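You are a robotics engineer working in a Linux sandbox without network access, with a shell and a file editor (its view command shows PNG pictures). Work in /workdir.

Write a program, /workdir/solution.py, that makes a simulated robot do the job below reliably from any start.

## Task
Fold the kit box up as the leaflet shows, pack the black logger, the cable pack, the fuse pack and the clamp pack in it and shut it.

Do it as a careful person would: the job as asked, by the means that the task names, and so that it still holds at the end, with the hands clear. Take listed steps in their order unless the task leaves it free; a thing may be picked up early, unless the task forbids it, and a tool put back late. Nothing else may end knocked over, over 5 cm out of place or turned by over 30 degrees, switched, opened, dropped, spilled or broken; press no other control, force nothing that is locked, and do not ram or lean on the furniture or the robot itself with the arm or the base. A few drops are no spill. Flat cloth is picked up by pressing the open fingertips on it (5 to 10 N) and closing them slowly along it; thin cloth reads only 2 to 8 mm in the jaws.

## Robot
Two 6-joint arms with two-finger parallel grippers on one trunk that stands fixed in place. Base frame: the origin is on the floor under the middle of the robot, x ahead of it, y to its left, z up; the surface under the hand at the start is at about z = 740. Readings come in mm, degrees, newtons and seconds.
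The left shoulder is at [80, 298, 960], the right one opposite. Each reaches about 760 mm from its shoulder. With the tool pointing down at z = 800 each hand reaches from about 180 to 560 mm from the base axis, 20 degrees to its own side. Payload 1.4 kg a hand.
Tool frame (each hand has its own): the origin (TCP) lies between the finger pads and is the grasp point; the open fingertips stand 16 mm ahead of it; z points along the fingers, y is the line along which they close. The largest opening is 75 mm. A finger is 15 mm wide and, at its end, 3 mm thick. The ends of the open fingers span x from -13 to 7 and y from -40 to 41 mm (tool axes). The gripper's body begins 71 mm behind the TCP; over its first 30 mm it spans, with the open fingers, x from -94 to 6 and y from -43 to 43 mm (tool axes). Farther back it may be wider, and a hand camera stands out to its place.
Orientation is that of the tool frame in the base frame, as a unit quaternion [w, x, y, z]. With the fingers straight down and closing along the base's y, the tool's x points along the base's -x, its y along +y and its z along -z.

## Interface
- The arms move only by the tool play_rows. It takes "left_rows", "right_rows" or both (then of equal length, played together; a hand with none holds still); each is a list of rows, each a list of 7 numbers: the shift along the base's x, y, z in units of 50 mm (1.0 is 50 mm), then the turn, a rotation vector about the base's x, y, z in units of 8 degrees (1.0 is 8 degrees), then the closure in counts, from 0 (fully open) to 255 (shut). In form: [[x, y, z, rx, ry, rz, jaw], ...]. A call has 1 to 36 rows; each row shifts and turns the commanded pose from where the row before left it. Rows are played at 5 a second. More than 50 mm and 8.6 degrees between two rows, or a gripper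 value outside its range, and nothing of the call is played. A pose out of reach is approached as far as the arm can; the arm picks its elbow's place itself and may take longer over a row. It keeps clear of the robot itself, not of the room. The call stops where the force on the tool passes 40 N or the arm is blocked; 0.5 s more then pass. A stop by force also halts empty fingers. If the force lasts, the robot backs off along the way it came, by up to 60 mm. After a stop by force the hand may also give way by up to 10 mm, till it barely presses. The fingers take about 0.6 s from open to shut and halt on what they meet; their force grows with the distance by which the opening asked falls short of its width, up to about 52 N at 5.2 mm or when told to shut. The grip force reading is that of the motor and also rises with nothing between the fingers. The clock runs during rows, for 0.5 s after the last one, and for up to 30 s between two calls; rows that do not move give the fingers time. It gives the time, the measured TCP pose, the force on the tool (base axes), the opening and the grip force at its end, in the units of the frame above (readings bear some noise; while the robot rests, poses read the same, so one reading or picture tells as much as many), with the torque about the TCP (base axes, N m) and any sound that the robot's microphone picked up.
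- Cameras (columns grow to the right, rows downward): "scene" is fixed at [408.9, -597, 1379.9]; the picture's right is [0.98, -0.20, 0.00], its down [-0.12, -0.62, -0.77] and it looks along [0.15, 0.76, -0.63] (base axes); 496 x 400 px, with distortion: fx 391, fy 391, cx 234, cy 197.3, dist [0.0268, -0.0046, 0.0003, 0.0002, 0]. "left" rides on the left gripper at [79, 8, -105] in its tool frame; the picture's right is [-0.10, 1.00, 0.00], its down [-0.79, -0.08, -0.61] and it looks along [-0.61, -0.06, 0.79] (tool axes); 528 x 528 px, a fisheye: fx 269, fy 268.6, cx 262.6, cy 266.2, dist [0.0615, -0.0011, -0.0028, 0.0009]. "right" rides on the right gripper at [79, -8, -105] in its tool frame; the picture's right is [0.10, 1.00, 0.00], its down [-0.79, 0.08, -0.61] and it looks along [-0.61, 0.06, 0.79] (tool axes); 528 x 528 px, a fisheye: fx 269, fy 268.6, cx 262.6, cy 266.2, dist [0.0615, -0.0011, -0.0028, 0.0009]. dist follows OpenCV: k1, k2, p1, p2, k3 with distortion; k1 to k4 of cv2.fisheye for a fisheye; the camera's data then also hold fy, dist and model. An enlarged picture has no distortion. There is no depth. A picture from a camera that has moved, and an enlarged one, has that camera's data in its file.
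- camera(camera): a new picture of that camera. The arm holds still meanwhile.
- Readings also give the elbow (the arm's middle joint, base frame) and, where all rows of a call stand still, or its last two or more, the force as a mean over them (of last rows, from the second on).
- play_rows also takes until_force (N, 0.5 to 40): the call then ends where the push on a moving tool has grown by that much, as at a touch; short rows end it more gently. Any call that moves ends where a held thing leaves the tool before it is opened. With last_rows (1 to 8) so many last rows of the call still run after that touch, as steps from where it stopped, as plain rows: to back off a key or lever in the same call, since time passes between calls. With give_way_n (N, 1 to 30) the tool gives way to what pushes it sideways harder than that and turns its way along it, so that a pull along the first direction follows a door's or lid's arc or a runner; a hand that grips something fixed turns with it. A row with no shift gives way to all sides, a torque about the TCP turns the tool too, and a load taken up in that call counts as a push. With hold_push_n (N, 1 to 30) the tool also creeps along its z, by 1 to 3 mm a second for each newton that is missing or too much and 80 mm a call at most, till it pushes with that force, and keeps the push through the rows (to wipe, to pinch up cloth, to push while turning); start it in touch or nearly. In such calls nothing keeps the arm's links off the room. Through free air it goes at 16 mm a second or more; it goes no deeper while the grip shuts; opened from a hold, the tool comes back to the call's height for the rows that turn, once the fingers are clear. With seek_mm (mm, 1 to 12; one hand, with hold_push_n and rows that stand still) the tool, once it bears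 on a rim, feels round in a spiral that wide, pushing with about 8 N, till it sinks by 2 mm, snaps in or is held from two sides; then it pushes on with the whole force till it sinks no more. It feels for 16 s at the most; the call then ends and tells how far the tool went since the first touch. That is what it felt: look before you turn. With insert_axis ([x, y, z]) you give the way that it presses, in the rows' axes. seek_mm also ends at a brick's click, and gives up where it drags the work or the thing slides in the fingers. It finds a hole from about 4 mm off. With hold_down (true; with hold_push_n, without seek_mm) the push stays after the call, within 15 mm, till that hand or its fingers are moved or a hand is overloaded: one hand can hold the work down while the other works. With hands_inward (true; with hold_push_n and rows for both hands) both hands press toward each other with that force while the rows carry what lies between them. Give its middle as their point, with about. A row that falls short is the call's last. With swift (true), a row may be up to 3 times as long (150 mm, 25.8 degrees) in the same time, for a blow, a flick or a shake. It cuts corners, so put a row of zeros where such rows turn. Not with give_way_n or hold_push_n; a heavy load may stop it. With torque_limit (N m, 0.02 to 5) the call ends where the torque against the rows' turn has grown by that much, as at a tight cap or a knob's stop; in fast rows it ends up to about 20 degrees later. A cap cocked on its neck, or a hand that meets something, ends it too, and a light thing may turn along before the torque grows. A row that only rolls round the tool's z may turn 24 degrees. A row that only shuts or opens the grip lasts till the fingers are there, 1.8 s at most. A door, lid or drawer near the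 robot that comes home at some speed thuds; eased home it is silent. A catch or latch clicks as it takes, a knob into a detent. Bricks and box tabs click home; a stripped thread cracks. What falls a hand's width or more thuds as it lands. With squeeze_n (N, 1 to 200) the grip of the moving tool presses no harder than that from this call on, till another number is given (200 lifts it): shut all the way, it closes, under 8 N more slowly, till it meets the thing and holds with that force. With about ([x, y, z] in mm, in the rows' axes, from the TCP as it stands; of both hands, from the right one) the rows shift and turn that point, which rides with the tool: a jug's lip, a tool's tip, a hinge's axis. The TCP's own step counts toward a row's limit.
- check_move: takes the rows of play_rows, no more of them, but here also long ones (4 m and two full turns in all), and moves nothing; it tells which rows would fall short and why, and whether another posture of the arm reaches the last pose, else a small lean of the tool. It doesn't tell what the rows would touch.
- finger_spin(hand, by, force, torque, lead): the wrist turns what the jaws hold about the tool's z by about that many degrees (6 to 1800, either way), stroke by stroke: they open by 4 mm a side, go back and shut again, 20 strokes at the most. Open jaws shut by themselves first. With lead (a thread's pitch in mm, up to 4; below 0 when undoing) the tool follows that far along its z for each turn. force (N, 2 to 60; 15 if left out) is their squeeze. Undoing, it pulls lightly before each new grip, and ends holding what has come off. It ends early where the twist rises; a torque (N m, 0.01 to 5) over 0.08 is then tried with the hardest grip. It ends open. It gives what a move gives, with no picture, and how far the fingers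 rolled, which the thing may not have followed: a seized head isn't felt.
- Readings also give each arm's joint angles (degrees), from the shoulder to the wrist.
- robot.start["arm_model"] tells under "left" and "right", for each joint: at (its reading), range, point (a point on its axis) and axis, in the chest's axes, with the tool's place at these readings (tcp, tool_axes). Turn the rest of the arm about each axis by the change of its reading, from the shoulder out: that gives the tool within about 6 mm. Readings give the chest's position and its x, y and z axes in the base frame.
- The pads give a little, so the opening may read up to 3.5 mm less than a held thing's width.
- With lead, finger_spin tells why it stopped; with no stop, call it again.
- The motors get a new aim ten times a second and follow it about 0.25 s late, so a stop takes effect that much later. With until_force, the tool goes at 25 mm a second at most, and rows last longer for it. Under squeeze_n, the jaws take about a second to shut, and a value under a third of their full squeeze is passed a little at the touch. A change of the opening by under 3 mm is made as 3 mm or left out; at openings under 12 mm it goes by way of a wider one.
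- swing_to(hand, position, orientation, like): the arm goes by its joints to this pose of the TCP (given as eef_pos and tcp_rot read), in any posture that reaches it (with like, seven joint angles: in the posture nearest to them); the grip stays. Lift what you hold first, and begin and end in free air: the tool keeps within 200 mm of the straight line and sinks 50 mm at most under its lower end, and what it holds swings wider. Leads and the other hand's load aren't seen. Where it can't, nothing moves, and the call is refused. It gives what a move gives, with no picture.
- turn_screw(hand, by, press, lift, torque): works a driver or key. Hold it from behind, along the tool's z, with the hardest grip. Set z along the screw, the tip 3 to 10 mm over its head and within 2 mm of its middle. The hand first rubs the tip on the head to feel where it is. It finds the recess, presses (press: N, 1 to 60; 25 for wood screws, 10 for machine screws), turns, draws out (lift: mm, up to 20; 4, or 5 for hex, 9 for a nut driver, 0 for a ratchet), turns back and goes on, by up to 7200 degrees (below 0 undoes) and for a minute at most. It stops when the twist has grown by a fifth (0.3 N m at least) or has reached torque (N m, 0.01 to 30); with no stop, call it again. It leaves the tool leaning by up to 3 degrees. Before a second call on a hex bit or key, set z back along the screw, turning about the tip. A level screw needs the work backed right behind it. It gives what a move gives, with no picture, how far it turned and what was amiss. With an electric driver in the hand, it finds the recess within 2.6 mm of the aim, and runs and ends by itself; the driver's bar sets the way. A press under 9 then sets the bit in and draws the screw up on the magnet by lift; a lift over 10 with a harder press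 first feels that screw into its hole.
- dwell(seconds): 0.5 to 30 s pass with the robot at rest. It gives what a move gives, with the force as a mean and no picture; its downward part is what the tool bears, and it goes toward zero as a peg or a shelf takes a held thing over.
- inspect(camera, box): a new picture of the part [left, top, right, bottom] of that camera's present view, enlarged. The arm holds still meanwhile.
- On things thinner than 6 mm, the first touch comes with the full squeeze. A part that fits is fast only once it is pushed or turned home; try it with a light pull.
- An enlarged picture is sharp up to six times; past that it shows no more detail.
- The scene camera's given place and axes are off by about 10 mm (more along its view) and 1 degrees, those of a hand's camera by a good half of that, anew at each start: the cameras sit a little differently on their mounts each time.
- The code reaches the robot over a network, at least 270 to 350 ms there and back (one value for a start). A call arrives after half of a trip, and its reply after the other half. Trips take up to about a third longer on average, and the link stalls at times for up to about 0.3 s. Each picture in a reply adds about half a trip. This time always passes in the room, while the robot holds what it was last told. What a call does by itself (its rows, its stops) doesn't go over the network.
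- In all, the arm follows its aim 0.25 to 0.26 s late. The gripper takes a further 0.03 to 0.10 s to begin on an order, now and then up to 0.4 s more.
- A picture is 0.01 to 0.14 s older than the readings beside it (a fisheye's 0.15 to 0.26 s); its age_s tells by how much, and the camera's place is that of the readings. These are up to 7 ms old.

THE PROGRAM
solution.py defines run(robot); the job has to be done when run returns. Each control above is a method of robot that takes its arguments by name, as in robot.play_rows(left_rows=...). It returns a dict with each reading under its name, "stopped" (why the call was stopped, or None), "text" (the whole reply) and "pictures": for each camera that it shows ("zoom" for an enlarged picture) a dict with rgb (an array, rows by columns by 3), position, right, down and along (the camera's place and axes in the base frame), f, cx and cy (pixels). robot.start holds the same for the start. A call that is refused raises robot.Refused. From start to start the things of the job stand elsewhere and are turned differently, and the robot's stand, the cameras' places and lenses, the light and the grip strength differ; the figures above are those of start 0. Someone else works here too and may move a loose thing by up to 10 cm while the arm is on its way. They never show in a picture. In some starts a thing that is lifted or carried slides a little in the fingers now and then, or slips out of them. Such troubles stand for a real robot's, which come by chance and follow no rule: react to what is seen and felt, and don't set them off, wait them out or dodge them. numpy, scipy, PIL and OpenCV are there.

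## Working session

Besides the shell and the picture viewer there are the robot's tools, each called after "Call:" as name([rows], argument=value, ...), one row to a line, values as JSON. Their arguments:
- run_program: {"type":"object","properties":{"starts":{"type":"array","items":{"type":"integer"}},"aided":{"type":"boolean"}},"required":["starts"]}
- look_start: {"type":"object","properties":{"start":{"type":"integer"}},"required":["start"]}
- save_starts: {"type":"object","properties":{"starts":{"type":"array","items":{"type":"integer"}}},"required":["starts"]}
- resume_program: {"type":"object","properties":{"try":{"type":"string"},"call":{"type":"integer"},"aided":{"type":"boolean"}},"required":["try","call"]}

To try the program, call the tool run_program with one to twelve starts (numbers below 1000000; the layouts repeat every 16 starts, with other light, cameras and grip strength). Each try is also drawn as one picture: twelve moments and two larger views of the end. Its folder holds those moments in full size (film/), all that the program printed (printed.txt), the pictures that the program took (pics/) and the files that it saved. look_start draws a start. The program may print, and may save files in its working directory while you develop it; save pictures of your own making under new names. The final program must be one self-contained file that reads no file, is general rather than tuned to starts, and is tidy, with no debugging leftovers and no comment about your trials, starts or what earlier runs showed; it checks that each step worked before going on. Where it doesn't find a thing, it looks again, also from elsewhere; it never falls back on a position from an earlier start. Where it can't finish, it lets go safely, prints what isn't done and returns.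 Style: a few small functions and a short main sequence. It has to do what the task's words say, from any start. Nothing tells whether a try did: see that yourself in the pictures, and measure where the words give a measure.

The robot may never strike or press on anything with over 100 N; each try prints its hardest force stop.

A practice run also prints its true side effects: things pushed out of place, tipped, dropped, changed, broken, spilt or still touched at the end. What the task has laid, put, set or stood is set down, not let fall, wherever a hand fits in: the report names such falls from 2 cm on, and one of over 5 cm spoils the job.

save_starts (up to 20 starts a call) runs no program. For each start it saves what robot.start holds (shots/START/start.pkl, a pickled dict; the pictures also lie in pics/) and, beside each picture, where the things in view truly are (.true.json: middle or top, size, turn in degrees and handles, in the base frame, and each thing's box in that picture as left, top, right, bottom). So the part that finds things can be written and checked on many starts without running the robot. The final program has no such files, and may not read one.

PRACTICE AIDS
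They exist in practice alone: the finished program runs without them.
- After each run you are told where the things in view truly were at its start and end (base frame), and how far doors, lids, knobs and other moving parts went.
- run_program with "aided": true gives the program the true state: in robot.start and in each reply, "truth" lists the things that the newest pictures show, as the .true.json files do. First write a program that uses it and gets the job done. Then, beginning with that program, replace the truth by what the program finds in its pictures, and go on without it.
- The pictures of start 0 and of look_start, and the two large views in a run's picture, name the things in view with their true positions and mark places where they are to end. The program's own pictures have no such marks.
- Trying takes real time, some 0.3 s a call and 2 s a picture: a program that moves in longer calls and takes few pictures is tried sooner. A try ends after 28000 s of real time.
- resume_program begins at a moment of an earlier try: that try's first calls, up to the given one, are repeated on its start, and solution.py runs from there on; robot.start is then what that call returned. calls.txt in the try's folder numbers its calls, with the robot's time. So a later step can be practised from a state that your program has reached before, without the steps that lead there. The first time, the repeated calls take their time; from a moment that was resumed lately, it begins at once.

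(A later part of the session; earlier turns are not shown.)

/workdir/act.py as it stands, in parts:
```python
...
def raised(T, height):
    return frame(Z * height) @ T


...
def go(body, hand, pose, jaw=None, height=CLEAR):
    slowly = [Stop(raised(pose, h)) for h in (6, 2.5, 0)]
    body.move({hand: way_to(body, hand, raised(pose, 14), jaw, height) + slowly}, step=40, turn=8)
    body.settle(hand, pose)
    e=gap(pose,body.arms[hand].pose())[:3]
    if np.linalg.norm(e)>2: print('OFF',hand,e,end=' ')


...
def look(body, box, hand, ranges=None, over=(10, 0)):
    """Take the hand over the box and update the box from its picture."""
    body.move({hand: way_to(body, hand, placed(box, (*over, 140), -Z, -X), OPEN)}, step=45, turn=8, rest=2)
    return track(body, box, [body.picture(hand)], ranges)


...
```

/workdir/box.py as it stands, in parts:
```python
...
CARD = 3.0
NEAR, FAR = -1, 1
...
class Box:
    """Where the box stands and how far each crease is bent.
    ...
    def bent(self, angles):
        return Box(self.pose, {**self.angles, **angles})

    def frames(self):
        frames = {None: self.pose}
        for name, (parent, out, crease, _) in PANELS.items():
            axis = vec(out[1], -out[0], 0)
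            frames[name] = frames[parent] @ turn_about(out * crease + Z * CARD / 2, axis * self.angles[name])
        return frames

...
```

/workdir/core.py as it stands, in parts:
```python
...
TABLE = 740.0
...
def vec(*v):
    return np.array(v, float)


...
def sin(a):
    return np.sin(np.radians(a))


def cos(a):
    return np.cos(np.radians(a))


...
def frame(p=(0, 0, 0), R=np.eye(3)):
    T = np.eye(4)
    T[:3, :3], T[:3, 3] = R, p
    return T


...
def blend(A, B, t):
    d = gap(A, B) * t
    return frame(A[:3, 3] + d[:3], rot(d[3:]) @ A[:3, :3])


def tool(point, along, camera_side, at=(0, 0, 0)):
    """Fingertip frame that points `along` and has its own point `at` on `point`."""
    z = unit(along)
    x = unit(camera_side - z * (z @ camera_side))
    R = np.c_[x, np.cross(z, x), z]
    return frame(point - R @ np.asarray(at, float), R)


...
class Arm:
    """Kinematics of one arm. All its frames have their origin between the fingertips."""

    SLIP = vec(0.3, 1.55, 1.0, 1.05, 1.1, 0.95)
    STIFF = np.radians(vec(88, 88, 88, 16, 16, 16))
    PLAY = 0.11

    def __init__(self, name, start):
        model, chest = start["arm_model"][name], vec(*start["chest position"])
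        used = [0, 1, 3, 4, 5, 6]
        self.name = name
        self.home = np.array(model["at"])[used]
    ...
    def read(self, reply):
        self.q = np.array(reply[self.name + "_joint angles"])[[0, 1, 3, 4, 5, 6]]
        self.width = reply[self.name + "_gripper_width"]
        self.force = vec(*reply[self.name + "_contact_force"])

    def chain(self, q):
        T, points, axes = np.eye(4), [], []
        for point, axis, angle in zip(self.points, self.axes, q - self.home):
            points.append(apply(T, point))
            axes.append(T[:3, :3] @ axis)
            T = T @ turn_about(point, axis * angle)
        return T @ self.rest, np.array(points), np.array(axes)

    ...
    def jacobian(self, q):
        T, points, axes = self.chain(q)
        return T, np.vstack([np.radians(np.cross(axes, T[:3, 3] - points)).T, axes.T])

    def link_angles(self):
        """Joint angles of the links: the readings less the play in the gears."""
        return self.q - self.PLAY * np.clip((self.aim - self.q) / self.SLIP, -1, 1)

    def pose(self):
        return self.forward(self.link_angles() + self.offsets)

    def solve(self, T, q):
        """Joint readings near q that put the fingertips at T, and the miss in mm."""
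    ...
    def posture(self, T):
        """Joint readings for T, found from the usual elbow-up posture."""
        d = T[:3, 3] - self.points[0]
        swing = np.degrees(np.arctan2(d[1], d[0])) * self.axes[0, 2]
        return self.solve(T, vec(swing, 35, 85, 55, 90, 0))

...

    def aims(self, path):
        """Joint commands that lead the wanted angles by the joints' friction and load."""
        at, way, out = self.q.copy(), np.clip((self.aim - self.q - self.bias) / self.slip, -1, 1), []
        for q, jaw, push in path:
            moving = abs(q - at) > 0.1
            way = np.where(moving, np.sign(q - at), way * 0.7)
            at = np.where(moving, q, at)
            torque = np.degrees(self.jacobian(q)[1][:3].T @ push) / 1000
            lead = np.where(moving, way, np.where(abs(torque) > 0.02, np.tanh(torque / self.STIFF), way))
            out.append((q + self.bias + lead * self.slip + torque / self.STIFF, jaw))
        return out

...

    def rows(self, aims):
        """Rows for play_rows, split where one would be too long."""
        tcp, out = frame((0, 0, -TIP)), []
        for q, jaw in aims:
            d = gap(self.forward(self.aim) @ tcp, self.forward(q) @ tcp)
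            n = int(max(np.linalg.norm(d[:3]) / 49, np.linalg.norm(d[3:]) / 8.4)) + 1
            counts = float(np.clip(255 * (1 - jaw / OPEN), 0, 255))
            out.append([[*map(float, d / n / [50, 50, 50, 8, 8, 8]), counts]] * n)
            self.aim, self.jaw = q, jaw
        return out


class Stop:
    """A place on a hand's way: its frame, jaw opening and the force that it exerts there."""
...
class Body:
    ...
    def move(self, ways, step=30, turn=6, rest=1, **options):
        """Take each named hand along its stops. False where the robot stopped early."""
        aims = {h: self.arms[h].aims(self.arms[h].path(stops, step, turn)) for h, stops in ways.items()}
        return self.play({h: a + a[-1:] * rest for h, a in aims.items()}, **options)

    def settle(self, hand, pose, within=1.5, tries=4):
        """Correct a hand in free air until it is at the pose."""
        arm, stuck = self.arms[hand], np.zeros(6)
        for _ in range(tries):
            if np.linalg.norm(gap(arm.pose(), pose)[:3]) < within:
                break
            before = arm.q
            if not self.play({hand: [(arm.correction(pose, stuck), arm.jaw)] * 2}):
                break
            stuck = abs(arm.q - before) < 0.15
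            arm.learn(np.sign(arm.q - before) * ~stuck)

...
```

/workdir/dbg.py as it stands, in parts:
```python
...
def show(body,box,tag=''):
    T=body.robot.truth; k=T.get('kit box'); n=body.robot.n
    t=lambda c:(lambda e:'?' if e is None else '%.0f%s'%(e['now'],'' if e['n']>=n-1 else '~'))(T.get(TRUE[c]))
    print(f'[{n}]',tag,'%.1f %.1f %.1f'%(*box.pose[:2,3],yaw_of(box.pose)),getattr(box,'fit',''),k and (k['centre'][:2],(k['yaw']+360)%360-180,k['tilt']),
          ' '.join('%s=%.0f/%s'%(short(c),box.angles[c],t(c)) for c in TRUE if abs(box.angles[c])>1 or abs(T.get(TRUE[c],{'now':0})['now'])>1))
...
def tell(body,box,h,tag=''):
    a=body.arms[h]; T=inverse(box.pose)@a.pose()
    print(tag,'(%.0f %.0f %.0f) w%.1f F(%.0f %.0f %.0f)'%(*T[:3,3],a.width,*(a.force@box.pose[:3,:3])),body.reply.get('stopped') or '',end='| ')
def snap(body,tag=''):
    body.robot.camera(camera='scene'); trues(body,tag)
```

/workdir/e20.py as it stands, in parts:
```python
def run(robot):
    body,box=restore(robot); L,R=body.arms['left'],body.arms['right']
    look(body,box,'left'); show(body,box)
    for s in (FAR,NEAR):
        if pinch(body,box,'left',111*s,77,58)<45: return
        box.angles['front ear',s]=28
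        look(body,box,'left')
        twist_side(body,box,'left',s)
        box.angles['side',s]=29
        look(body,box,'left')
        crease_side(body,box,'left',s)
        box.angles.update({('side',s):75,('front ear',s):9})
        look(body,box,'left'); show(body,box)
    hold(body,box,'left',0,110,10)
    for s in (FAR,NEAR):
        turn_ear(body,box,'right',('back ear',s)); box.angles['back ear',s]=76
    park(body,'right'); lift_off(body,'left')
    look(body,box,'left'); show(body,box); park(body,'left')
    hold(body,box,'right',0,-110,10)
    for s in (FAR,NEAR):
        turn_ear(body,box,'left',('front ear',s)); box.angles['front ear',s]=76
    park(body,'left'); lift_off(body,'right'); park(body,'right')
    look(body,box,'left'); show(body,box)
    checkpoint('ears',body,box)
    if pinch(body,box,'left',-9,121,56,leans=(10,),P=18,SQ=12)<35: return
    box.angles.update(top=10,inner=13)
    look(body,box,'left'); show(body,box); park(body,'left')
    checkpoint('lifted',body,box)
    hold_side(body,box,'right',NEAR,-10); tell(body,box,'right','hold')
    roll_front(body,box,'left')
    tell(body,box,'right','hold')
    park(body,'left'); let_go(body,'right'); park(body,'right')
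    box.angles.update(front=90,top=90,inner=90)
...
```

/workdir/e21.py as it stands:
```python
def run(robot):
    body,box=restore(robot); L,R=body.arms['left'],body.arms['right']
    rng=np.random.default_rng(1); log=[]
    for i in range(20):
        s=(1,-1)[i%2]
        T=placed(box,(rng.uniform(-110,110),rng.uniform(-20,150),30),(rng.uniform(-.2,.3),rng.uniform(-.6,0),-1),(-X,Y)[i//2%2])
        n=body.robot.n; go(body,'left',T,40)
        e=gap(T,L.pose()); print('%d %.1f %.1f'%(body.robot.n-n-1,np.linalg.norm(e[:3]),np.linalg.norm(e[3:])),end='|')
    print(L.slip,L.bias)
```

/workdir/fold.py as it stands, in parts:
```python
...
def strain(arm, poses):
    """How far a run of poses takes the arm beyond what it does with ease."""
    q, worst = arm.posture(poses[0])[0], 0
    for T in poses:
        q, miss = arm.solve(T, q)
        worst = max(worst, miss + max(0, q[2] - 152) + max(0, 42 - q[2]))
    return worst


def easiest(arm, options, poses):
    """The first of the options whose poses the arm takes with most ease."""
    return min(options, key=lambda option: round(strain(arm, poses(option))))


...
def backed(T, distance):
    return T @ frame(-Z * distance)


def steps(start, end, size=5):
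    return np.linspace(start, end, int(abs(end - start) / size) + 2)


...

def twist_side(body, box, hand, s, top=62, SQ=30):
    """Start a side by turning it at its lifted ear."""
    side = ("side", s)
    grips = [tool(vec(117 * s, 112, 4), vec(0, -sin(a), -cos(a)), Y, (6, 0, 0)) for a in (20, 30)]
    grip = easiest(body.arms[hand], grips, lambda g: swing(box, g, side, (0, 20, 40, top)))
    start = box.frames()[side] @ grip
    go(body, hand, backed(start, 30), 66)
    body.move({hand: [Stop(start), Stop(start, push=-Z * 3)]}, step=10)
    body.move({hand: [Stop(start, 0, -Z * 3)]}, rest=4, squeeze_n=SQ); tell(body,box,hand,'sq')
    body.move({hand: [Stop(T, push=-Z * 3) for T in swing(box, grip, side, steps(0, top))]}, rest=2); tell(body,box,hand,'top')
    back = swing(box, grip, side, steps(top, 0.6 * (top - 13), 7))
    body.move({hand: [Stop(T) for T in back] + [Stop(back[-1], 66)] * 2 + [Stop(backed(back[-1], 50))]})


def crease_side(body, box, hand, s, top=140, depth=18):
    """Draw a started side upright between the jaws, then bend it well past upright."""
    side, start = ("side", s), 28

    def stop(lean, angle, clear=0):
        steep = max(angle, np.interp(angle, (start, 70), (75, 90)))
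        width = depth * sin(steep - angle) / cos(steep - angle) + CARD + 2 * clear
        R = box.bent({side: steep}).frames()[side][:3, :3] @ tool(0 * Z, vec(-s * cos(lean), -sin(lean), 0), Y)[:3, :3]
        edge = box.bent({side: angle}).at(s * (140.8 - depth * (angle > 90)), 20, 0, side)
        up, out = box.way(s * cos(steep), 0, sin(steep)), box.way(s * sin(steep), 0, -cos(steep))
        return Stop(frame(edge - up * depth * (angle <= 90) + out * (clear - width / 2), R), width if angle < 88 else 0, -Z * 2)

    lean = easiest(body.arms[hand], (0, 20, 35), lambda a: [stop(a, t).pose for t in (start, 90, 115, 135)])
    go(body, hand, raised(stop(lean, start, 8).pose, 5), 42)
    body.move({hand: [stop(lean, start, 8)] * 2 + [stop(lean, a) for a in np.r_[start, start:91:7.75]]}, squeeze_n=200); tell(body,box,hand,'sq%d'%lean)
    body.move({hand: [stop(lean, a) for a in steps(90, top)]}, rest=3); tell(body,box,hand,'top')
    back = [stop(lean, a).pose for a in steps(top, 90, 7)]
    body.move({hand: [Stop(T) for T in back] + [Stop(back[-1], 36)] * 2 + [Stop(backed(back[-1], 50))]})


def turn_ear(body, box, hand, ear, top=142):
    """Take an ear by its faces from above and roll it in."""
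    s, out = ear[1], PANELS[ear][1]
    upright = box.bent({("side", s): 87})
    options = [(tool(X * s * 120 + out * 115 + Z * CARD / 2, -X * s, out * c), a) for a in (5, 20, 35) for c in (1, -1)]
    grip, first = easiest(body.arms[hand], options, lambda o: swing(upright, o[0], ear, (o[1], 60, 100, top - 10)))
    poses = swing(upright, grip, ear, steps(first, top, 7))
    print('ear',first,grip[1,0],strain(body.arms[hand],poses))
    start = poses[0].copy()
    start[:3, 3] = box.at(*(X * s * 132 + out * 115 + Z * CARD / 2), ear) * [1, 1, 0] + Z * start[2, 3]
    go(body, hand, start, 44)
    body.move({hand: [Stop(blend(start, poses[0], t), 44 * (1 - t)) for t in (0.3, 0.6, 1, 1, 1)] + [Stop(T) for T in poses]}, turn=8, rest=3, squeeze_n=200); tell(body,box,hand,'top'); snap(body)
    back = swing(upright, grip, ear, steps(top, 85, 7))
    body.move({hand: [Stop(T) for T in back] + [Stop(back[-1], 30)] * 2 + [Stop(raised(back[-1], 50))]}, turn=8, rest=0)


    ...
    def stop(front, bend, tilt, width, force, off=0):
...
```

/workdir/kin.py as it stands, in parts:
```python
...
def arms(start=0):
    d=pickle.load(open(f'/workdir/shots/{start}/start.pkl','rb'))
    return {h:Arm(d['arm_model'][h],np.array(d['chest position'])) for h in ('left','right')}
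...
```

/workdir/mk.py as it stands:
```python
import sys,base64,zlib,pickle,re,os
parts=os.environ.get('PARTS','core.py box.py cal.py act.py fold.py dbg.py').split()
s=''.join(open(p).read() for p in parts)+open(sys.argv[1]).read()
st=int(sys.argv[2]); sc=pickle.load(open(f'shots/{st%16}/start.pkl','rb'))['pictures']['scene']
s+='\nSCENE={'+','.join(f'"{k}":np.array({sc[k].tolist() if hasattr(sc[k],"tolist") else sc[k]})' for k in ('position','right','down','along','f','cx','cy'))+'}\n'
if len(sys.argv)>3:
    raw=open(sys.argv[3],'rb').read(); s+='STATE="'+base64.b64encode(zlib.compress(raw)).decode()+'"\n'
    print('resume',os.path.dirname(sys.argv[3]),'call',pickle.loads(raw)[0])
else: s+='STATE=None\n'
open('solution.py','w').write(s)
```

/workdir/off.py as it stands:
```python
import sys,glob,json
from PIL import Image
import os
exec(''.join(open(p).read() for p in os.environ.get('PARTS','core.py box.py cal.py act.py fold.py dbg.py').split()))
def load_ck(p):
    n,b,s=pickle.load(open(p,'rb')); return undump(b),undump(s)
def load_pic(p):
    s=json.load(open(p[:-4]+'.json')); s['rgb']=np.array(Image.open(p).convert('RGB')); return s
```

```bash
cd /workdir; cat > a16.py <<'E'
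exec(open('off.py').read())
np.set_printoptions(precision=2,suppress=True,linewidth=200)
body,box=load_ck('runs/025_start13/ck_placed.pkl'); L=body.arms['left']
log=pickle.load(open('runs/037_start13/log.pkl','rb'))
for j in (1,2,3):
  for sg in (1,-1):
    D=[]
    for a,b in zip(log,log[1:]):
        if b[1]>0 and (b[2]-a[2])[j]*sg>0.15:
            T,p,ax=L.chain(b[2]); D.append((np.linalg.norm((p[4]-p[1])[:2]),(b[3]-b[2])[j],abs(b[2]-a[2])[j],(a[3]-a[2])[j]*sg>0))
    D=np.array(sorted(D))
    print(j,sg,' '.join('%.0f:%.2f/%.1f%s'%(d[0],d[1],d[2],'rc'[int(d[3])]) for d in D))
E
python3 a16.py
```

```text
1 1 251:0.93/1.2r 281:1.17/0.3c 287:0.92/0.3c 315:1.07/0.5r 318:0.84/0.6r 321:0.89/0.2c 330:1.36/0.3c 331:1.24/0.3c 353:1.26/0.3r 354:1.25/0.2c 365:1.27/0.2c 378:0.75/0.9r 399:1.38/0.3c 466:1.75/0.5c 466:2.01/0.2c 467:1.65/0.2c
1 -1 255:-1.06/1.4r 256:-1.50/1.8r 315:-1.77/0.7r 315:-2.03/0.4r 318:-1.91/0.2r 318:-1.64/0.6r 355:-1.64/0.9r 356:-2.25/0.2c 356:-2.32/0.4r 379:-1.91/0.6r 379:-2.04/0.6r 388:-2.20/0.3r 393:-1.92/0.2r 414:-2.00/0.2c 415:-2.05/0.2r 421:-2.53/0.2r 422:-2.41/0.3c 432:-2.46/0.3c 434:-2.20/0.5c 435:-2.60/0.2r 437:-2.49/0.2r 470:-2.18/0.2r 496:-2.03/0.2r
2 1 251:0.47/1.5r 322:0.99/0.4r 364:0.47/0.2c 365:0.93/0.2r 393:1.19/0.6c 412:0.82/0.5c 414:1.15/0.3r 432:1.09/0.8c 434:0.91/0.7c 436:1.41/0.3r 494:0.57/0.6r
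2 -1 255:-0.69/0.9r 256:-0.33/1.1r 280:-1.29/0.3r 281:-1.18/0.2c 287:-0.86/0.4r 318:-0.93/0.7r 323:-0.40/0.9r 330:-1.00/0.3r 331:-0.79/0.4c 355:-0.43/0.6r 365:-0.76/0.4r 399:-1.22/0.3r 399:-1.17/0.2c 399:-1.13/0.2c 400:-1.04/0.2c 401:-0.87/0.4c 415:-0.54/0.9r 437:-0.36/1.0r 467:-1.20/0.4c 496:-0.39/1.3r
3 1 256:0.42/1.1r 281:1.07/0.5r 287:1.00/0.4r 315:0.98/0.3r 318:1.32/0.2c 330:1.44/0.7r 330:0.99/0.5r 331:0.91/0.6c 353:-0.01/1.1r 365:0.70/0.6r 393:1.07/0.2r 399:1.21/0.3r 399:1.14/0.3c 400:0.98/0.3c 401:0.95/0.3c 436:0.90/0.5r 439:1.18/0.4c 466:1.50/0.3c 466:1.62/0.2r 467:1.26/0.3c 496:0.83/0.6r
3 -1 251:-1.12/1.0r 280:-0.80/0.7c 315:-1.28/0.3c 318:-0.76/0.5c 323:-1.63/0.5c 332:-0.92/0.9r 354:-1.83/0.9c 355:-1.22/0.3c 356:-1.18/0.6c 365:-1.14/0.4r 379:-1.35/0.2c 388:-1.40/0.5c 393:-1.39/0.4c 399:-0.62/0.3c 415:-1.05/0.4c 421:-1.95/0.3c 421:-1.89/0.3c 432:-1.20/0.4c 434:-1.12/0.3r 437:-0.56/0.3c 470:-1.06/0.4c
```

```bash
cd /workdir; python3 - <<'E'
s=open('core.py').read()
old=s[s.index("    def aims(self, path):"):s.index("    def rows(self, aims):")]
new='''    def friction(self, q):
        """How far each joint's command has to lead it. The shoulder's friction grows with the reach."""
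        points = self.chain(q)[1]
        return self.slip * vec(1, np.linalg.norm((points[4] - points[1])[:2]) / 350, 1, 1, 1, 1)

    def aims(self, path):
        """Joint commands that lead the wanted angles by the joints' friction and load."""
        at, way, out = self.q.copy(), np.clip((self.aim - self.q - self.bias) / self.friction(self.q), -1, 1), []
        for q, jaw, push in path:
            moving = abs(q - at) > 0.1
            way = np.where(moving, np.sign(q - at), way * 0.7)
            at = np.where(moving, q, at)
            torque = np.degrees(self.jacobian(q)[1][:3].T @ push) / 1000
            lead = np.where(moving, way, np.where(abs(torque) > 0.02, np.tanh(torque / self.STIFF), way))
            out.append((q + self.bias + lead * self.friction(q) + torque / self.STIFF, jaw))
        return out

    def correction(self, pose, stuck):
        """Joint commands that creep a small step to a pose. They rather fall short than overshoot."""
        miss = self.solve(pose, self.q)[0] - self.link_angles()
        lead = np.maximum((self.aim - self.q - self.bias) * np.sign(miss) + 0.25 * stuck, 0.9 * self.friction(self.q))
        return [(np.where(abs(miss) > 0.12, self.q + self.bias + miss * t + np.sign(miss) * lead, self.aim), self.jaw)
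                for t in (0, 0.5, 0.9, 0.9)]

    def learn(self, way):
        """Adapt the friction figures and the assumed command to joints that have just crept this way."""
        lag = (self.aim - self.q - self.bias - way * self.friction(self.q)) * abs(way)
        miss = np.clip(lag, -0.8, 0.8)
        self.aim = self.aim - (lag - miss)
        self.bias = self.bias + 0.15 * miss
        self.slip = np.maximum(self.slip + 0.15 * miss * way, 0.3 * self.SLIP)
        if abs(lag - miss).max() > 0.3: print('RESYNC', self.name, lag, end=' ')

'''
s=s.replace(old,new).replace("[(arm.correction(pose, stuck), arm.jaw)] * 2","arm.correction(pose, stuck)").replace("vec(0.3, 1.55, 1.0, 1.05, 1.1, 0.95)","vec(0.42, 1.6, 1.0, 1.15, 1.15, 0.85)")
open('core.py','w').write(s)
E
python3 mk.py e21.py 13 runs/028_start13/ck_placed.pkl
```

```text
resume runs/028_start13 call 69
```

Call:
resume_program(try="runs/028_start13", call=69)

```text
start 13: the program ran to its end; ended at 304 s after 57 calls; force stops 0; side effects: none; picture: runs/039_start13/film.png
truly, at the start (base frame, mm): kit box middle [443.0, 120.0, 741.0], turned -173.0 degrees; black logger middle [343.0, -296.0, 749.0], turned 59.0 degrees; kit box inside top [443.0, 119.0, 743.0], turned -173.0 degrees; cable pack middle [537.0, -328.0, 749.0], turned 2.0 degrees; fuse pack middle [352.0, 429.0, 748.0], turned 20.0 degrees; clamp pack middle [482.0, 400.0, 749.0], turned -171.0 degrees; kit box right front ear middle [315.0, 218.0, 741.0], turned to -0.0 degrees (shut 90.0, open 0.0); kit box right side middle [328.0, 107.0, 741.0], turned to 0.0 degrees (shut 90.0, open 0.0); kit box right back ear middle [341.0, -3.0, 741.0], turned to 0.0 degrees (shut 90.0, open 0.0); kit box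 right lid wing middle [364.0, -111.0, 741.0], turned to 0.0 degrees (shut 90.0, open 0.0); kit box front wall middle [430.0, 231.0, 741.0], turned to -0.0 degrees (shut 90.0, open 0.0); kit box wall top middle [427.0, 258.0, 741.0], turned to -0.0 degrees (shut 90.0, open 0.0); kit box inner wall middle [423.0, 286.0, 741.0], turned to -0.0 degrees (shut 90.0, open 0.0); kit box back wall middle [456.0, 10.0, 741.0], turned to -0.0 degrees (shut 90.0, open 0.0); kit box lid middle [468.0, -96.0, 741.0], turned to 0.0 degrees (shut 90.0, open 0.0); kit box lid flap middle [480.0, -196.0, 741.0], turned to 0.0 degrees (shut 90.0, open 0.0)
truly, at the end (base frame, mm): kit box middle [384.0, 94.0, 742.0], turned -180.0 degrees; black logger middle [343.0, -296.0, 749.0], turned 59.0 degrees; kit box inside top [384.0, 93.0, 743.0], turned -180.0 degrees; cable pack middle [537.0, -328.0, 749.0], turned 2.0 degrees; fuse pack middle [352.0, 429.0, 748.0], turned 20.0 degrees; clamp pack middle [482.0, 400.0, 749.0], turned -171.0 degrees; kit box wall top middle [383.0, 234.0, 742.0], turned to 0.4 degrees (shut 90.0, open 0.0); kit box front wall middle [383.0, 206.0, 742.0], turned to 0.0 degrees (shut 90.0, open 0.0); kit box inner wall middle [383.0, 261.0, 742.0], turned to -0.0 degrees (shut 90.0, open 0.0); kit box left front ear middle [499.0, 208.0, 742.0], turned to 0.0 degrees (shut 90.0, open 0.0); kit box right front ear middle [267.0, 206.0, 742.0], turned to 0.1 degrees (shut 90.0, open 0.0); kit box left side middle [500.0, 95.0, 742.0], turned to 0.0 degrees (shut 90.0, open 0.0); kit box right side middle [268.0, 94.0, 742.0], turned to 0.1 degrees (shut 90.0, open 0.0); kit box back wall middle [385.0, -17.0, 742.0], turned to -0.1 degrees (shut 90.0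, open 0.0); kit box lid flap middle [386.0, -224.0, 742.0], turned to 0.2 degrees (shut 90.0, open 0.0); kit box left back ear middle [501.0, -16.0, 742.0], turned to 0.0 degrees (shut 90.0, open 0.0)
truly, parts that move: kit box right front ear turns from 90 (shut) to 0 (open) degrees: -0 at the start, -0 to 0.1 on the way, 0.1 at the end; kit box right side turns from 90 (shut) to 0 (open) degrees: 0 at the start, 0 to 0.1 on the way, 0.1 at the end; kit box right back ear turns from 90 (shut) to 0 (open) degrees: 0 at the start, 0 to 0 on the way, 0 at the end; kit box right lid wing turns from 90 (shut) to 0 (open) degrees: 0 at the start, 0 to 0.3 on the way, 0.3 at the end; kit box front wall turns from 90 (shut) to 0 (open) degrees: -0 at the start, -0 to -0 on the way, 0 at the end; kit box wall top turns from 90 (shut) to 0 (open) degrees: -0 at the start, -0 to 0.4 on the way, 0.4 at the end; kit box inner wall turns from 90 (shut) to 0 (open) degrees: -0 at the start, -0 to -0 on the way, -0 at the end; kit box back wall turns from 90 (shut) to 0 (open) degrees: -0 at the start, -0.1 to -0 on the way, -0.1 at the end
4 0.6 0.4|2 0.9 0.4|2 0.8 0.3|1 1.3 0.3|4 0.7 0.2|1 0.9 0.6|0 0.7 0.5|0 1.2 0.4|0 1.1 0.8|1 0.9 0.4|1 1.3 0.2|OFF left [-1.5  0.5 -2.2] 4 2.7 0.4|1 1.2 0.3|1 1.2 0.6|1 1.3 0.7|4 1.7 0.1|4 1.2 0.1|3 0.8 0.2|3 1.4 0.4|0 1.4 0.7|[0.3 1.3 0.7 0.9 1.2 0.7] [ 0.  -0.2  0.4 -0.4  0.2  0.2]
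```

```bash
cd /workdir; python3 - <<'E'
s=open('fold.py').read()
s=s.replace("def crease_side(body, box, hand, s, top=140, depth=18):","def crease_side(body, box, hand, s, top=140):")
s=s.replace('''    side, start = ("side", s), 28
''','''    side = ("side", s)
    start = min(box.angles[side], 65)
    depth = min(49 * sin(start) - 3, 26)
''')
s=s.replace("np.interp(angle, (start, 70), (75, 90))","np.interp(angle, (25, 70), (72, 90))")
s=s.replace("go(body, hand, raised(stop(lean, start, 8).pose, 5), 42)","go(body, hand, raised(stop(lean, start, 8).pose, 3), stop(lean, start, 8).jaw)")
s=s.replace("[stop(lean, a) for a in np.r_[start, start:91:7.75]]}, squeeze_n=200)","[stop(lean, a) for a in np.r_[start, steps(start, 90, 8)]]}, rest=2, squeeze_n=200)")
s=s.replace("    body.move({hand: [Stop(blend(start, poses[0], t), 44 * (1 - t)) for t in (0.3, 0.6, 1, 1, 1)] + [Stop(T) for T in poses]}, turn=8, rest=3, squeeze_n=200); tell(body,box,hand,'top'); snap(body)","    body.move({hand: [Stop(blend(start, poses[0], t), 44 * (1 - t)) for t in (0.3, 0.6, 1, 1, 1)] + [Stop(T) for T in poses]}, turn=8, rest=3, squeeze_n=200); tell(body,box,hand,'top')")
s=s.replace("    print('ear',first,grip[1,0],strain(body.arms[hand],poses))\n","")
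open('fold.py','w').write(s)
s=open('e20.py').read()
s=s.replace("""        box.angles['side',s]=29
        look(body,box,'left')
        crease_side(body,box,'left',s)
        box.angles.update({('side',s):75,('front ear',s):9})
        look(body,box,'left'); show(body,box)
""","""        box.angles['side',s]=28
        look(body,box,'left',{('side',s):(20,40)}); show(body,box)
        for i in range(3):
            crease_side(body,box,'left',s)
            box.angles.update({('side',s):75,('front ear',s):12})
            look(body,box,'left',{('side',s):(20,90)}); show(body,box)
            if box.angles['side',s]>68: break
""").replace("P=18,SQ=12","P=25,SQ=18")
open('e20.py','w').write(s)
E
python3 mk.py e20.py 13 runs/028_start13/ck_placed.pkl
```

```text
resume runs/028_start13 call 69
```

Call:
resume_program(try="runs/028_start13", call=69, aided=true)

```text
start 13: the program ran to its end; ended at 326 s after 60 calls; force stops 0; side effects: none; picture: runs/040_start13/film.png
truly, at the start (base frame, mm): kit box middle [443.0, 120.0, 741.0], turned -173.0 degrees; black logger middle [343.0, -296.0, 749.0], turned 59.0 degrees; kit box inside top [443.0, 119.0, 743.0], turned -173.0 degrees; cable pack middle [537.0, -328.0, 749.0], turned 2.0 degrees; fuse pack middle [352.0, 429.0, 748.0], turned 20.0 degrees; clamp pack middle [482.0, 400.0, 749.0], turned -171.0 degrees; kit box right front ear middle [315.0, 218.0, 741.0], turned to -0.0 degrees (shut 90.0, open 0.0); kit box right side middle [328.0, 107.0, 741.0], turned to 0.0 degrees (shut 90.0, open 0.0); kit box right back ear middle [341.0, -3.0, 741.0], turned to 0.0 degrees (shut 90.0, open 0.0); kit box right lid wing middle [364.0, -111.0, 741.0], turned to 0.0 degrees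 (shut 90.0, open 0.0); kit box front wall middle [430.0, 231.0, 741.0], turned to -0.0 degrees (shut 90.0, open 0.0); kit box wall top middle [427.0, 258.0, 741.0], turned to -0.0 degrees (shut 90.0, open 0.0); kit box inner wall middle [423.0, 286.0, 741.0], turned to -0.0 degrees (shut 90.0, open 0.0); kit box back wall middle [456.0, 10.0, 741.0], turned to -0.0 degrees (shut 90.0, open 0.0); kit box lid middle [468.0, -96.0, 741.0], turned to 0.0 degrees (shut 90.0, open 0.0); kit box lid flap middle [480.0, -196.0, 741.0], turned to 0.0 degrees (shut 90.0, open 0.0)
truly, at the end (base frame, mm): kit box middle [343.0, 101.0, 741.0], turned -180.0 degrees; black logger middle [343.0, -296.0, 749.0], turned 59.0 degrees; kit box inside top [343.0, 99.0, 743.0], turned -180.0 degrees; cable pack middle [537.0, -328.0, 749.0], turned 2.0 degrees; fuse pack middle [352.0, 429.0, 748.0], turned 20.0 degrees; clamp pack middle [482.0, 400.0, 749.0], turned -171.0 degrees; kit box right front ear middle [227.0, 213.0, 742.0], turned to 0.0 degrees (shut 90.0, open 0.0); kit box right side middle [227.0, 100.0, 742.0], turned to 0.5 degrees (shut 90.0, open 0.0); kit box front wall middle [343.0, 212.0, 742.0], turned to 0.2 degrees (shut 90.0, open 0.0); kit box wall top middle [343.0, 240.0, 742.0], turned to 0.4 degrees (shut 90.0, open 0.0); kit box inner wall middle [343.0, 267.0, 742.0], turned to 0.0 degrees (shut 90.0, open 0.0); kit box right back ear middle [227.0, -10.0, 742.0], turned to 0.1 degrees (shut 90.0, open 0.0); kit box left front ear middle [454.0, 210.0, 762.0], turned to 28.0 degrees (shut 90.0, open 0.0); kit box back wall middle [343.0, -11.0, 741.0], turned to -0.0 degrees (shut 90.0, open 0.0); kit box lid flap middle [344.0, -218.0, 742.0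], turned to 0.2 degrees (shut 90.0, open 0.0); kit box left side middle [458.0, 101.0, 749.0], turned to 17.7 degrees (shut 90.0, open 0.0)
truly, parts that move: kit box right front ear turns from 90 (shut) to 0 (open) degrees: -0 at the start, -0 to 0.1 on the way, 0 at the end; kit box right side turns from 90 (shut) to 0 (open) degrees: 0 at the start, 0 to 0.5 on the way, 0.5 at the end; kit box right back ear turns from 90 (shut) to 0 (open) degrees: 0 at the start, 0 to 0.1 on the way, 0.1 at the end; kit box right lid wing turns from 90 (shut) to 0 (open) degrees: 0 at the start, 0 to 0.3 on the way, 0.3 at the end; kit box front wall turns from 90 (shut) to 0 (open) degrees: -0 at the start, -0.3 to 0.5 on the way, 0.2 at the end; kit box wall top turns from 90 (shut) to 0 (open) degrees: -0 at the start, -0 to 0.4 on the way, 0.4 at the end; kit box inner wall turns from 90 (shut) to 0 (open) degrees: -0 at the start, -0 to 0.1 on the way, 0 at the end; kit box back wall turns from 90 (shut) to 0 (open) degrees: -0 at the start, -0.3 to 3.3 on the way, -0 at the end
[71]  379.2 97.8 0.9 (188, 239) ([384.0, 94.0], 0.0, 0) 
OFF left [-2.7 -0.5 -1.7] dn (112 118 3) w64.8 F(-2 0 23) | top (112 97 31) w53.9 F(-4 3 14) | sq (115 110 6) w42.8 F(4 1 2) | top (98 107 28) w42.7 F(0 1 6) | [91]  381.1 102.8 -3.9 (173, 226) ([386.0, 98.0], -4.0, 0) s+=30/31 fe+=30/28
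RESYNC left [ 0.   0.   0.  -7.5  0.  -0. ] RESYNC left [ 0.   0.   2.1 -1.7  2.2 -1.2] OFF left [-4.1 -0.1  2.8] sq35 (121 21 15) w0.0 F(4 0 -0) | top (98 24 13) w0.0 F(0 1 4) | [101]  394.2 106.5 -6.6 (150, 183) ([400.0, 101.0], -7.0, 0) s+=20/20 fe+=15/28
RESYNC left [ 1.2  7.4 -2.4 10.7 -0.1  0.1] RESYNC left [ 0.8 -5.4  1.5  1.5  0.   0.6] RESYNC left [-0.2  3.1 -5.7  1.  -1.1  0. ] RESYNC left [-0.1 -0.6  0.6  5.1  0.1 -3.7] OFF left [ 5.9 -5.1 -0.9] sq35 (86 20 42) w4.8 F(5 1 7) | TEXT 108 ['stopped in row 11 (left hand): the held thing left the tool; the commanded pose is now the measured one'] []
top (39 22 10) w0.0 F(1 -0 -0) stopped in row 11 (left hand): the held thing left the tool; the commanded pose is now the measured one| [111]  368.5 115.6 -9.6 (144, 163) ([372.0, 111.0], -10.0, 0) s+=36/31 fe+=14/28 w+=0/1~
RESYNC left [-0.4  0.4  3.2 -2.8  0.1 -0.3] RESYNC left [-0.  -0.   1.1 -1.5  0.  -0.1] sq20 (94 19 8) w0.0 F(5 -0 1) | top (71 22 9) w0.0 F(-0 1 4) | [121]  337.9 105.9 0.6 (151, 187) ([343.0, 101.0], 0.0, 0) s+=18/18 fe+=13/28 w+=0/1~
TEXT 122 ["left hand out of reach, approached as far as the arm can: row 13 (row 13: the arm would meet the robot's body; short by 4.0 mm and 0.0 degrees)"] []
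RESYNC left [ 0.  -0.3 -2.2  1.3  0.   0.9] RESYNC left [ 1.3  0.  -0.6  0.6  0.   0. ] RESYNC left [-0.1 -0.  -0.   0.4  1.2  0. ] TEXT 127 ["left hand out of reach, approached as far as the arm can: row 1 (row 1: the arm would meet the robot's body; short by 3.0 mm and 0.0 degrees)"] []
dn (-102 113 8) w75.0 F(0 -1 2) | TEXT 128 ["left hand out of reach, approached as far as the arm can: row 19 (row 19: the arm would meet the robot's body; short by 4.0 mm and 3.0 degrees)"] []
top (-91 83 16) w12.0 F(-1 2 1) |
```

```bash
cd /workdir; python3 - <<'E'
s=open('fold.py').read()
a=s.index("def crease_side"); b=s.index("def turn_ear")
s=s[:a]+'''def side_grip(box, s, lean, steep, point, offset):
    """Jaws across a side, the hand standing at the angle `steep`, their middle `offset` outward of a point."""
    R = box.bent({("side", s): steep}).frames()["side", s] @ tool(0 * Z, vec(-s * cos(lean), -sin(lean), 0), Y)
    return frame(point + box.way(s * sin(steep), 0, -cos(steep)) * offset - 6 * R[:3, 0], R[:3, :3])


def lever_side(body, box, hand, s, top=145, P=12):
    """Take a started side nearly upright, with one finger in its crease and the other at its edge."""
    def pose(lean, steep, width=46):
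        return side_grip(box, s, lean, steep, box.at(s * 89, 30, CARD), width / 2)

    lean, top = easiest(body.arms[hand], [(a, t) for t in (top, top - 10) for a in (10, 25, 35)],
                        lambda o: [pose(o[0], t) for t in (90, 120, o[1])])
    go(body, hand, raised(pose(lean, 90, 62), 8), 62)
    stops = [Stop(pose(lean, 90, 62), push=-Z * P * k) for k in (0, 0.5, 1)]
    stops += [Stop(pose(lean, 90), 0, -Z * P)] * 2 + [Stop(pose(lean, a), push=-Z * P) for a in steps(90, top)]
    body.move({hand: stops}, rest=2, squeeze_n=15); tell(body,box,hand,'lever %d %d'%(lean,top)); snap(body)
    held = body.arms[hand].width
    body.move({hand: [Stop(pose(lean, top, 64), 64)] * 2 + [Stop(backed(pose(lean, top - 20, 64), 50))]})
    return held


def crease_side(body, box, hand, s, top=140):
    """Draw a side upright between the jaws, then bend it well past upright."""
    side = ("side", s)
    start = min(box.angles[side], 65)
    depth = min(49 * sin(start) - 6, 27)

    def stop(lean, first, angle, clear=0):
        steep = max(angle, np.interp(angle, (start, 70), (first, 90)))
        width = depth * sin(steep - angle) / cos(steep - angle) + CARD + 2 * clear
        tip = box.bent({side: angle}).at(s * 140.8, 30, 0, side) - box.way(s * cos(steep), 0, sin(steep)) * depth
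        return Stop(side_grip(box, s, lean, steep, tip, clear - width / 2), width if angle < 88 else 0, -Z * 2)

    how = easiest(body.arms[hand], [(a, first) for first in (80, 90) for a in (10, 25, 35)],
                  lambda o: [stop(*o, t).pose for t in (start, 90, 115, 135)])
    ready = stop(*how, start, 8)
    go(body, hand, ready.pose, ready.jaw)
    body.move({hand: [stop(*how, a) for a in np.r_[start, steps(start, 90, 8)]]}, rest=2, squeeze_n=200); tell(body,box,hand,'sq%d %d'%how)
    body.move({hand: [stop(*how, a) for a in steps(90, top)]}, rest=3); tell(body,box,hand,'top')
    back = [stop(*how, a).pose for a in steps(top, 90, 7)]
    body.move({hand: [Stop(T) for T in back] + [Stop(back[-1], 36)] * 2 + [Stop(backed(back[-1], 50))]})


'''+s[b:]
s=s.replace("def twist_side(body, box, hand, s, top=62","def twist_side(body, box, hand, s, top=54")
s=s.replace("max(0, q[2] - 152) + max(0, 42 - q[2])","max(0, q[2] - 152) + max(0, 50 - q[2])")
open('fold.py','w').write(s)
s=open('core.py').read()
s=s.replace("""        self.aim = self.aim - (lag - miss)
""","").replace("""        if abs(lag - miss).max() > 0.3: print('RESYNC', self.name, lag, end=' ')
""","""        if abs(lag - miss).max() > 0.5: print('LAG', self.name, lag, self.q, end=' ')
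""")
open('core.py','w').write(s)
s=open('e20.py').read()
s=s.replace("""        box.angles['side',s]=28
        look(body,box,'left',{('side',s):(20,40)}); show(body,box)
""","""        box.angles['side',s]=24
        look(body,box,'left'); show(body,box)
        lever_side(body,box,'left',s)
        box.angles['side',s]=40
        look(body,box,'left',{('side',s):(20,60)}); show(body,box)
""")
open('e20.py','w').write(s)
E
cat > a17.py <<'E'
exec(open('off.py').read())
body,box=load_ck('runs/025_start13/ck_placed.pkl')
for a in body.arms.values(): a.offsets*=0
L=body.arms['left']
for x,y in ((370,130),(400,130),(435,130),(370,90),(400,90),(435,90)):
  box=Box(frame((x,y,TABLE))); o=[]
  for s in (FAR,NEAR):
    for st,u,z in ((80,30,10),(90,25,10),(135,-20,20),(145,-20,20)):
      o.append('|%d:'%st)
      for lean in (10,25,35):
        q,e=L.posture(side_grip(box,s,lean,st,box.at(s*(91+u),30,z),0)); o.append('%d%s'%(q[2],'!%d'%e if e>1 else ''))
  print(x,y,*o)
E
python3 a17.py
```

```text
370 130 |80: 56 66 70 |90: 79 87 90 |135: 142 149 150 |145: 147 153 154 |80: 150 160 165 |90: 141 150 154 |135: 80 88 92 |145: 75!10 77!3 80
400 130 |80: 33 48 54 |90: 67 75 78 |135: 136 142 143 |145: 141 147 147 |80: 145 154 158 |90: 135 143 147 |135: 69!2 76 81 |145: 70!19 72!12 74!7
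435 130 |80: 10!11 18!4 13!1 |90: 47 58 62 |135: 128 134 134 |145: 134 139 139 |80: 138 146 150 |90: 127 135 138 |135: 63!12 65!5 67 |145: 64!30 65!22 66!16
370 90 |80: 48 62 68 |90: 73 83 88 |135: 136 144 147 |145: 141 149 151 |80: 143 155 161 |90: 135 145 151 |135: 74 84 90 |145: 71!12 73!2 78
400 90 |80: 15!2 42 52 |90: 60 71 76 |135: 130 138 140 |145: 135 143 144 |80: 138 149 155 |90: 129 139 145 |135: 65!4 72 79 |145: 66!21 67!11 69!4
435 90 |80: 5!16 19!8 13!2 |90: 35 53 60 |135: 123 130 132 |145: 128 135 137 |80: 132 142 147 |90: 122 131 136 |135: 58!14 60!4 63 |145: 59!31 60!21 62!14
```

```bash
cd /workdir; python3 mk.py e20.py 13 runs/028_start13/ck_placed.pkl
```

```text
resume runs/028_start13 call 69
```

Call:
resume_program(try="runs/028_start13", call=69, aided=true)

```text
start 13: the program ran to its end; ended at 512 s after 122 calls; force stops 0; side effects: none; picture: runs/041_start13/film.png
truly, at the start (base frame, mm): kit box middle [443.0, 120.0, 741.0], turned -173.0 degrees; black logger middle [343.0, -296.0, 749.0], turned 59.0 degrees; kit box inside top [443.0, 119.0, 743.0], turned -173.0 degrees; cable pack middle [537.0, -328.0, 749.0], turned 2.0 degrees; fuse pack middle [352.0, 429.0, 748.0], turned 20.0 degrees; clamp pack middle [482.0, 400.0, 749.0], turned -171.0 degrees; kit box right front ear middle [315.0, 218.0, 741.0], turned to -0.0 degrees (shut 90.0, open 0.0); kit box right side middle [328.0, 107.0, 741.0], turned to 0.0 degrees (shut 90.0, open 0.0); kit box right back ear middle [341.0, -3.0, 741.0], turned to 0.0 degrees (shut 90.0, open 0.0); kit box right lid wing middle [364.0, -111.0, 741.0], turned to 0.0 degrees (shut 90.0, open 0.0); kit box front wall middle [430.0, 231.0, 741.0], turned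 to -0.0 degrees (shut 90.0, open 0.0); kit box wall top middle [427.0, 258.0, 741.0], turned to -0.0 degrees (shut 90.0, open 0.0); kit box inner wall middle [423.0, 286.0, 741.0], turned to -0.0 degrees (shut 90.0, open 0.0); kit box back wall middle [456.0, 10.0, 741.0], turned to -0.0 degrees (shut 90.0, open 0.0); kit box lid middle [468.0, -96.0, 741.0], turned to 0.0 degrees (shut 90.0, open 0.0); kit box lid flap middle [480.0, -196.0, 741.0], turned to 0.0 degrees (shut 90.0, open 0.0)
truly, at the end (base frame, mm): kit box middle [390.0, 88.0, 742.0], turned 172.0 degrees; black logger middle [343.0, -296.0, 749.0], turned 59.0 degrees; kit box inside top [390.0, 86.0, 743.0], turned 172.0 degrees; cable pack middle [537.0, -328.0, 749.0], turned 2.0 degrees; fuse pack middle [352.0, 429.0, 748.0], turned 20.0 degrees; clamp pack middle [482.0, 400.0, 749.0], turned -171.0 degrees; kit box front wall middle [406.0, 198.0, 742.0], turned to -0.1 degrees (shut 90.0, open 0.0); kit box right front ear middle [332.0, 188.0, 774.0], turned to 75.5 degrees (shut 90.0, open 0.0); kit box wall top middle [410.0, 225.0, 742.0], turned to 0.6 degrees (shut 90.0, open 0.0); kit box inner wall middle [414.0, 251.0, 749.0], turned to 18.5 degrees (shut 90.0, open 0.0); kit box left front ear middle [475.0, 169.0, 773.0], turned to 69.8 degrees (shut 90.0, open 0.0); kit box right side middle [292.0, 102.0, 765.0], turned to 72.3 degrees (shut 90.0, open 0.0); kit box left side middle [487.0, 73.0, 765.0], turned to 73.7 degrees (shut 90.0, open 0.0); kit box right back ear middle [304.0, 10.0, 773.0], turned to 76.6 degrees (shut 90.0, open 0.0); kit box left back ear middle [449.0, -15.0, 772.0], turned to 70.1 degrees (shut 90.0, open 0.0); kit box back wall middle [373.0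, -22.0, 741.0], turned to 0.0 degrees (shut 90.0, open 0.0)
truly, parts that move: kit box right front ear turns from 90 (shut) to 0 (open) degrees: -0 at the start, -0.1 to 142.5 on the way, 75.5 at the end; kit box right side turns from 90 (shut) to 0 (open) degrees: 0 at the start, 0 to 134.6 on the way, 72.3 at the end; kit box right back ear turns from 90 (shut) to 0 (open) degrees: 0 at the start, -3 to 143.9 on the way, 76.6 at the end; kit box right lid wing turns from 90 (shut) to 0 (open) degrees: 0 at the start, 0 to 0.4 on the way, 0.4 at the end; kit box front wall turns from 90 (shut) to 0 (open) degrees: -0 at the start, -0.6 to 0.4 on the way, -0.1 at the end; kit box wall top turns from 90 (shut) to 0 (open) degrees: -0 at the start, -0 to 0.6 on the way, 0.6 at the end; kit box inner wall turns from 90 (shut) to 0 (open) degrees: -0 at the start, -0 to 18.5 on the way, 18.5 at the end; kit box back wall turns from 90 (shut) to 0 (open) degrees: -0 at the start, -0.4 to 0.4 on the way, 0 at the end
 (114 109 6) w42.8 F(3 1 1) | top (102 106 27) w42.7 F(-1 2 8) | [92]  388.5 97.8 -1.4 (180, 237) ([393.0, 93.0], -2.0, 0) s-=0/1 s+=25/26 fe+=29/28
lever 10 145 (99 23 25) w39.3 F(-3 -1 13) | [95]  ([391.0, 93.0, 741.0], -2.0, 0) s+=84 fe+=28
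[98]  390.3 98.7 -2.1 (178, 225) ([395.0, 93.0], -3.0, 0) s+=43/43 fe+=29/28
sq25 80 (84 28 22) w2.2 F(5 0 -1) | top (70 22 17) w2.2 F(-1 1 5) | [104]  392.3 95.8 -1.2 (165, 218) ([396.0, 91.0], -2.0, 0) inner=0/1 be-=0/1 s+=74/74 fe+=11/10 be+=0/-1
dn (-107 116 2) w64.7 F(-1 -2 20) | top (-107 98 32) w54.2 F(-3 3 12) | sq (-118 109 7) w42.8 F(-1 2 4) | top (-89 106 26) w42.8 F(-1 1 6) | [118]  385.0 94.6 -2.6 (154, 182) ([388.0, 90.0], -3.0, 0) inner=0/1 s-=24/24 fe-=28/27 s+=74/73 fe+=11/10
lever 25 145 (-101 28 28) w36.1 F(-6 4 20) | [123]  ([388.0, 90.0, 741.0], -3.0, 0) inner=1 s-=84 fe-=27 s+=73 fe+=10
[126]  392.6 94.8 -4.5 (171, 211) ([396.0, 91.0], -5.0, 0) s-=43/41 fe-=27/27 s+=73/72 fe+=12/10
OFF left [ 3.2 -2.1  1.6] sq25 80 (-89 24 26) w3.4 F(-3 0 2) | top (-67 22 18) w3.2 F(-3 -1 4) | [136]  394.8 99.7 -5.6 (176, 206) ([398.0, 94.0], -6.0, 0) inner=0/1 s-=73/72 fe-=13/12 s+=72/72 fe+=12/10
LAG right [-0.   0.  -2.6  0.2 -0.   0.3] [ 33.   78.2  23.3  77.4  88.2 -13.2] LAG right [-0.   0.3  1.7 -1.1 -0.  -0. ] [ 33.   78.   21.2  78.7  88.2 -13.3] LAG right [-0.  -2.4  3.6 -0.1 -0.  -0.2] [ 33.   81.   19.   78.5  88.2 -13. ] OFF right [-8.7 -5.  -9.7] top (56 -69 26) w2.4 F(4 2 0) | LAG right [ 0.   1.6 -0.  -0.   2.9  0. ] [ 47.3  29.  114.4  35.2  91.5 111.4] LAG right [-0.4  1.1 -0.  -0.   4.1  0. ] [ 47.9  29.9 114.3  35.3  91.  111.4] LAG right [-0.   0.4 -0.  -0.   3.   0.8] [ 47.8  29.5 114.2  35.4  91.7 111.6] LAG right [-0.3  1.  -1.1 -0.   2.4  0.4] [ 47.   28.8 113.7  35.5  92.8 111.8] OFF right [ 2.5 -1.2  5.6] top (-82 -54 30) w2.1 F(-4 -1 1) | [159]  386.4 95.0 -9.3 (167, 194) ([391.0, 89.0], -10.0, 0) inner=0/1 s-=73/72 fe-=12/12 be-=77/77 s+=71/70 fe+=11/10 be+=71/70
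top (70 68 33) w2.4 F(4 2 2) | OFF left [ 0.9 -1.7  1.5] top (-76 57 32) w2.1 F(2 -3 -1) | [183]  386.0 96.9 -7.8 (190, 219) ([390.0, 93.0], -8.0, 0) inner=0/1 s-=74/72 fe-=76/76 be-=78/77 s+=74/74 fe+=72/70 be+=71/70
CHECKPOINT ears 183
dn (-8 159 -0) w64.5 F(1 -2 25) | TEXT 190 ['stopped in row 25 (left hand): the held thing left the tool; the commanded pose is now the measured one'] []
top (-6 145 17) w17.6 F(1 -1 -1) stopped in row 25 (left hand): the held thing left the tool; the commanded pose is now the measured one|
```

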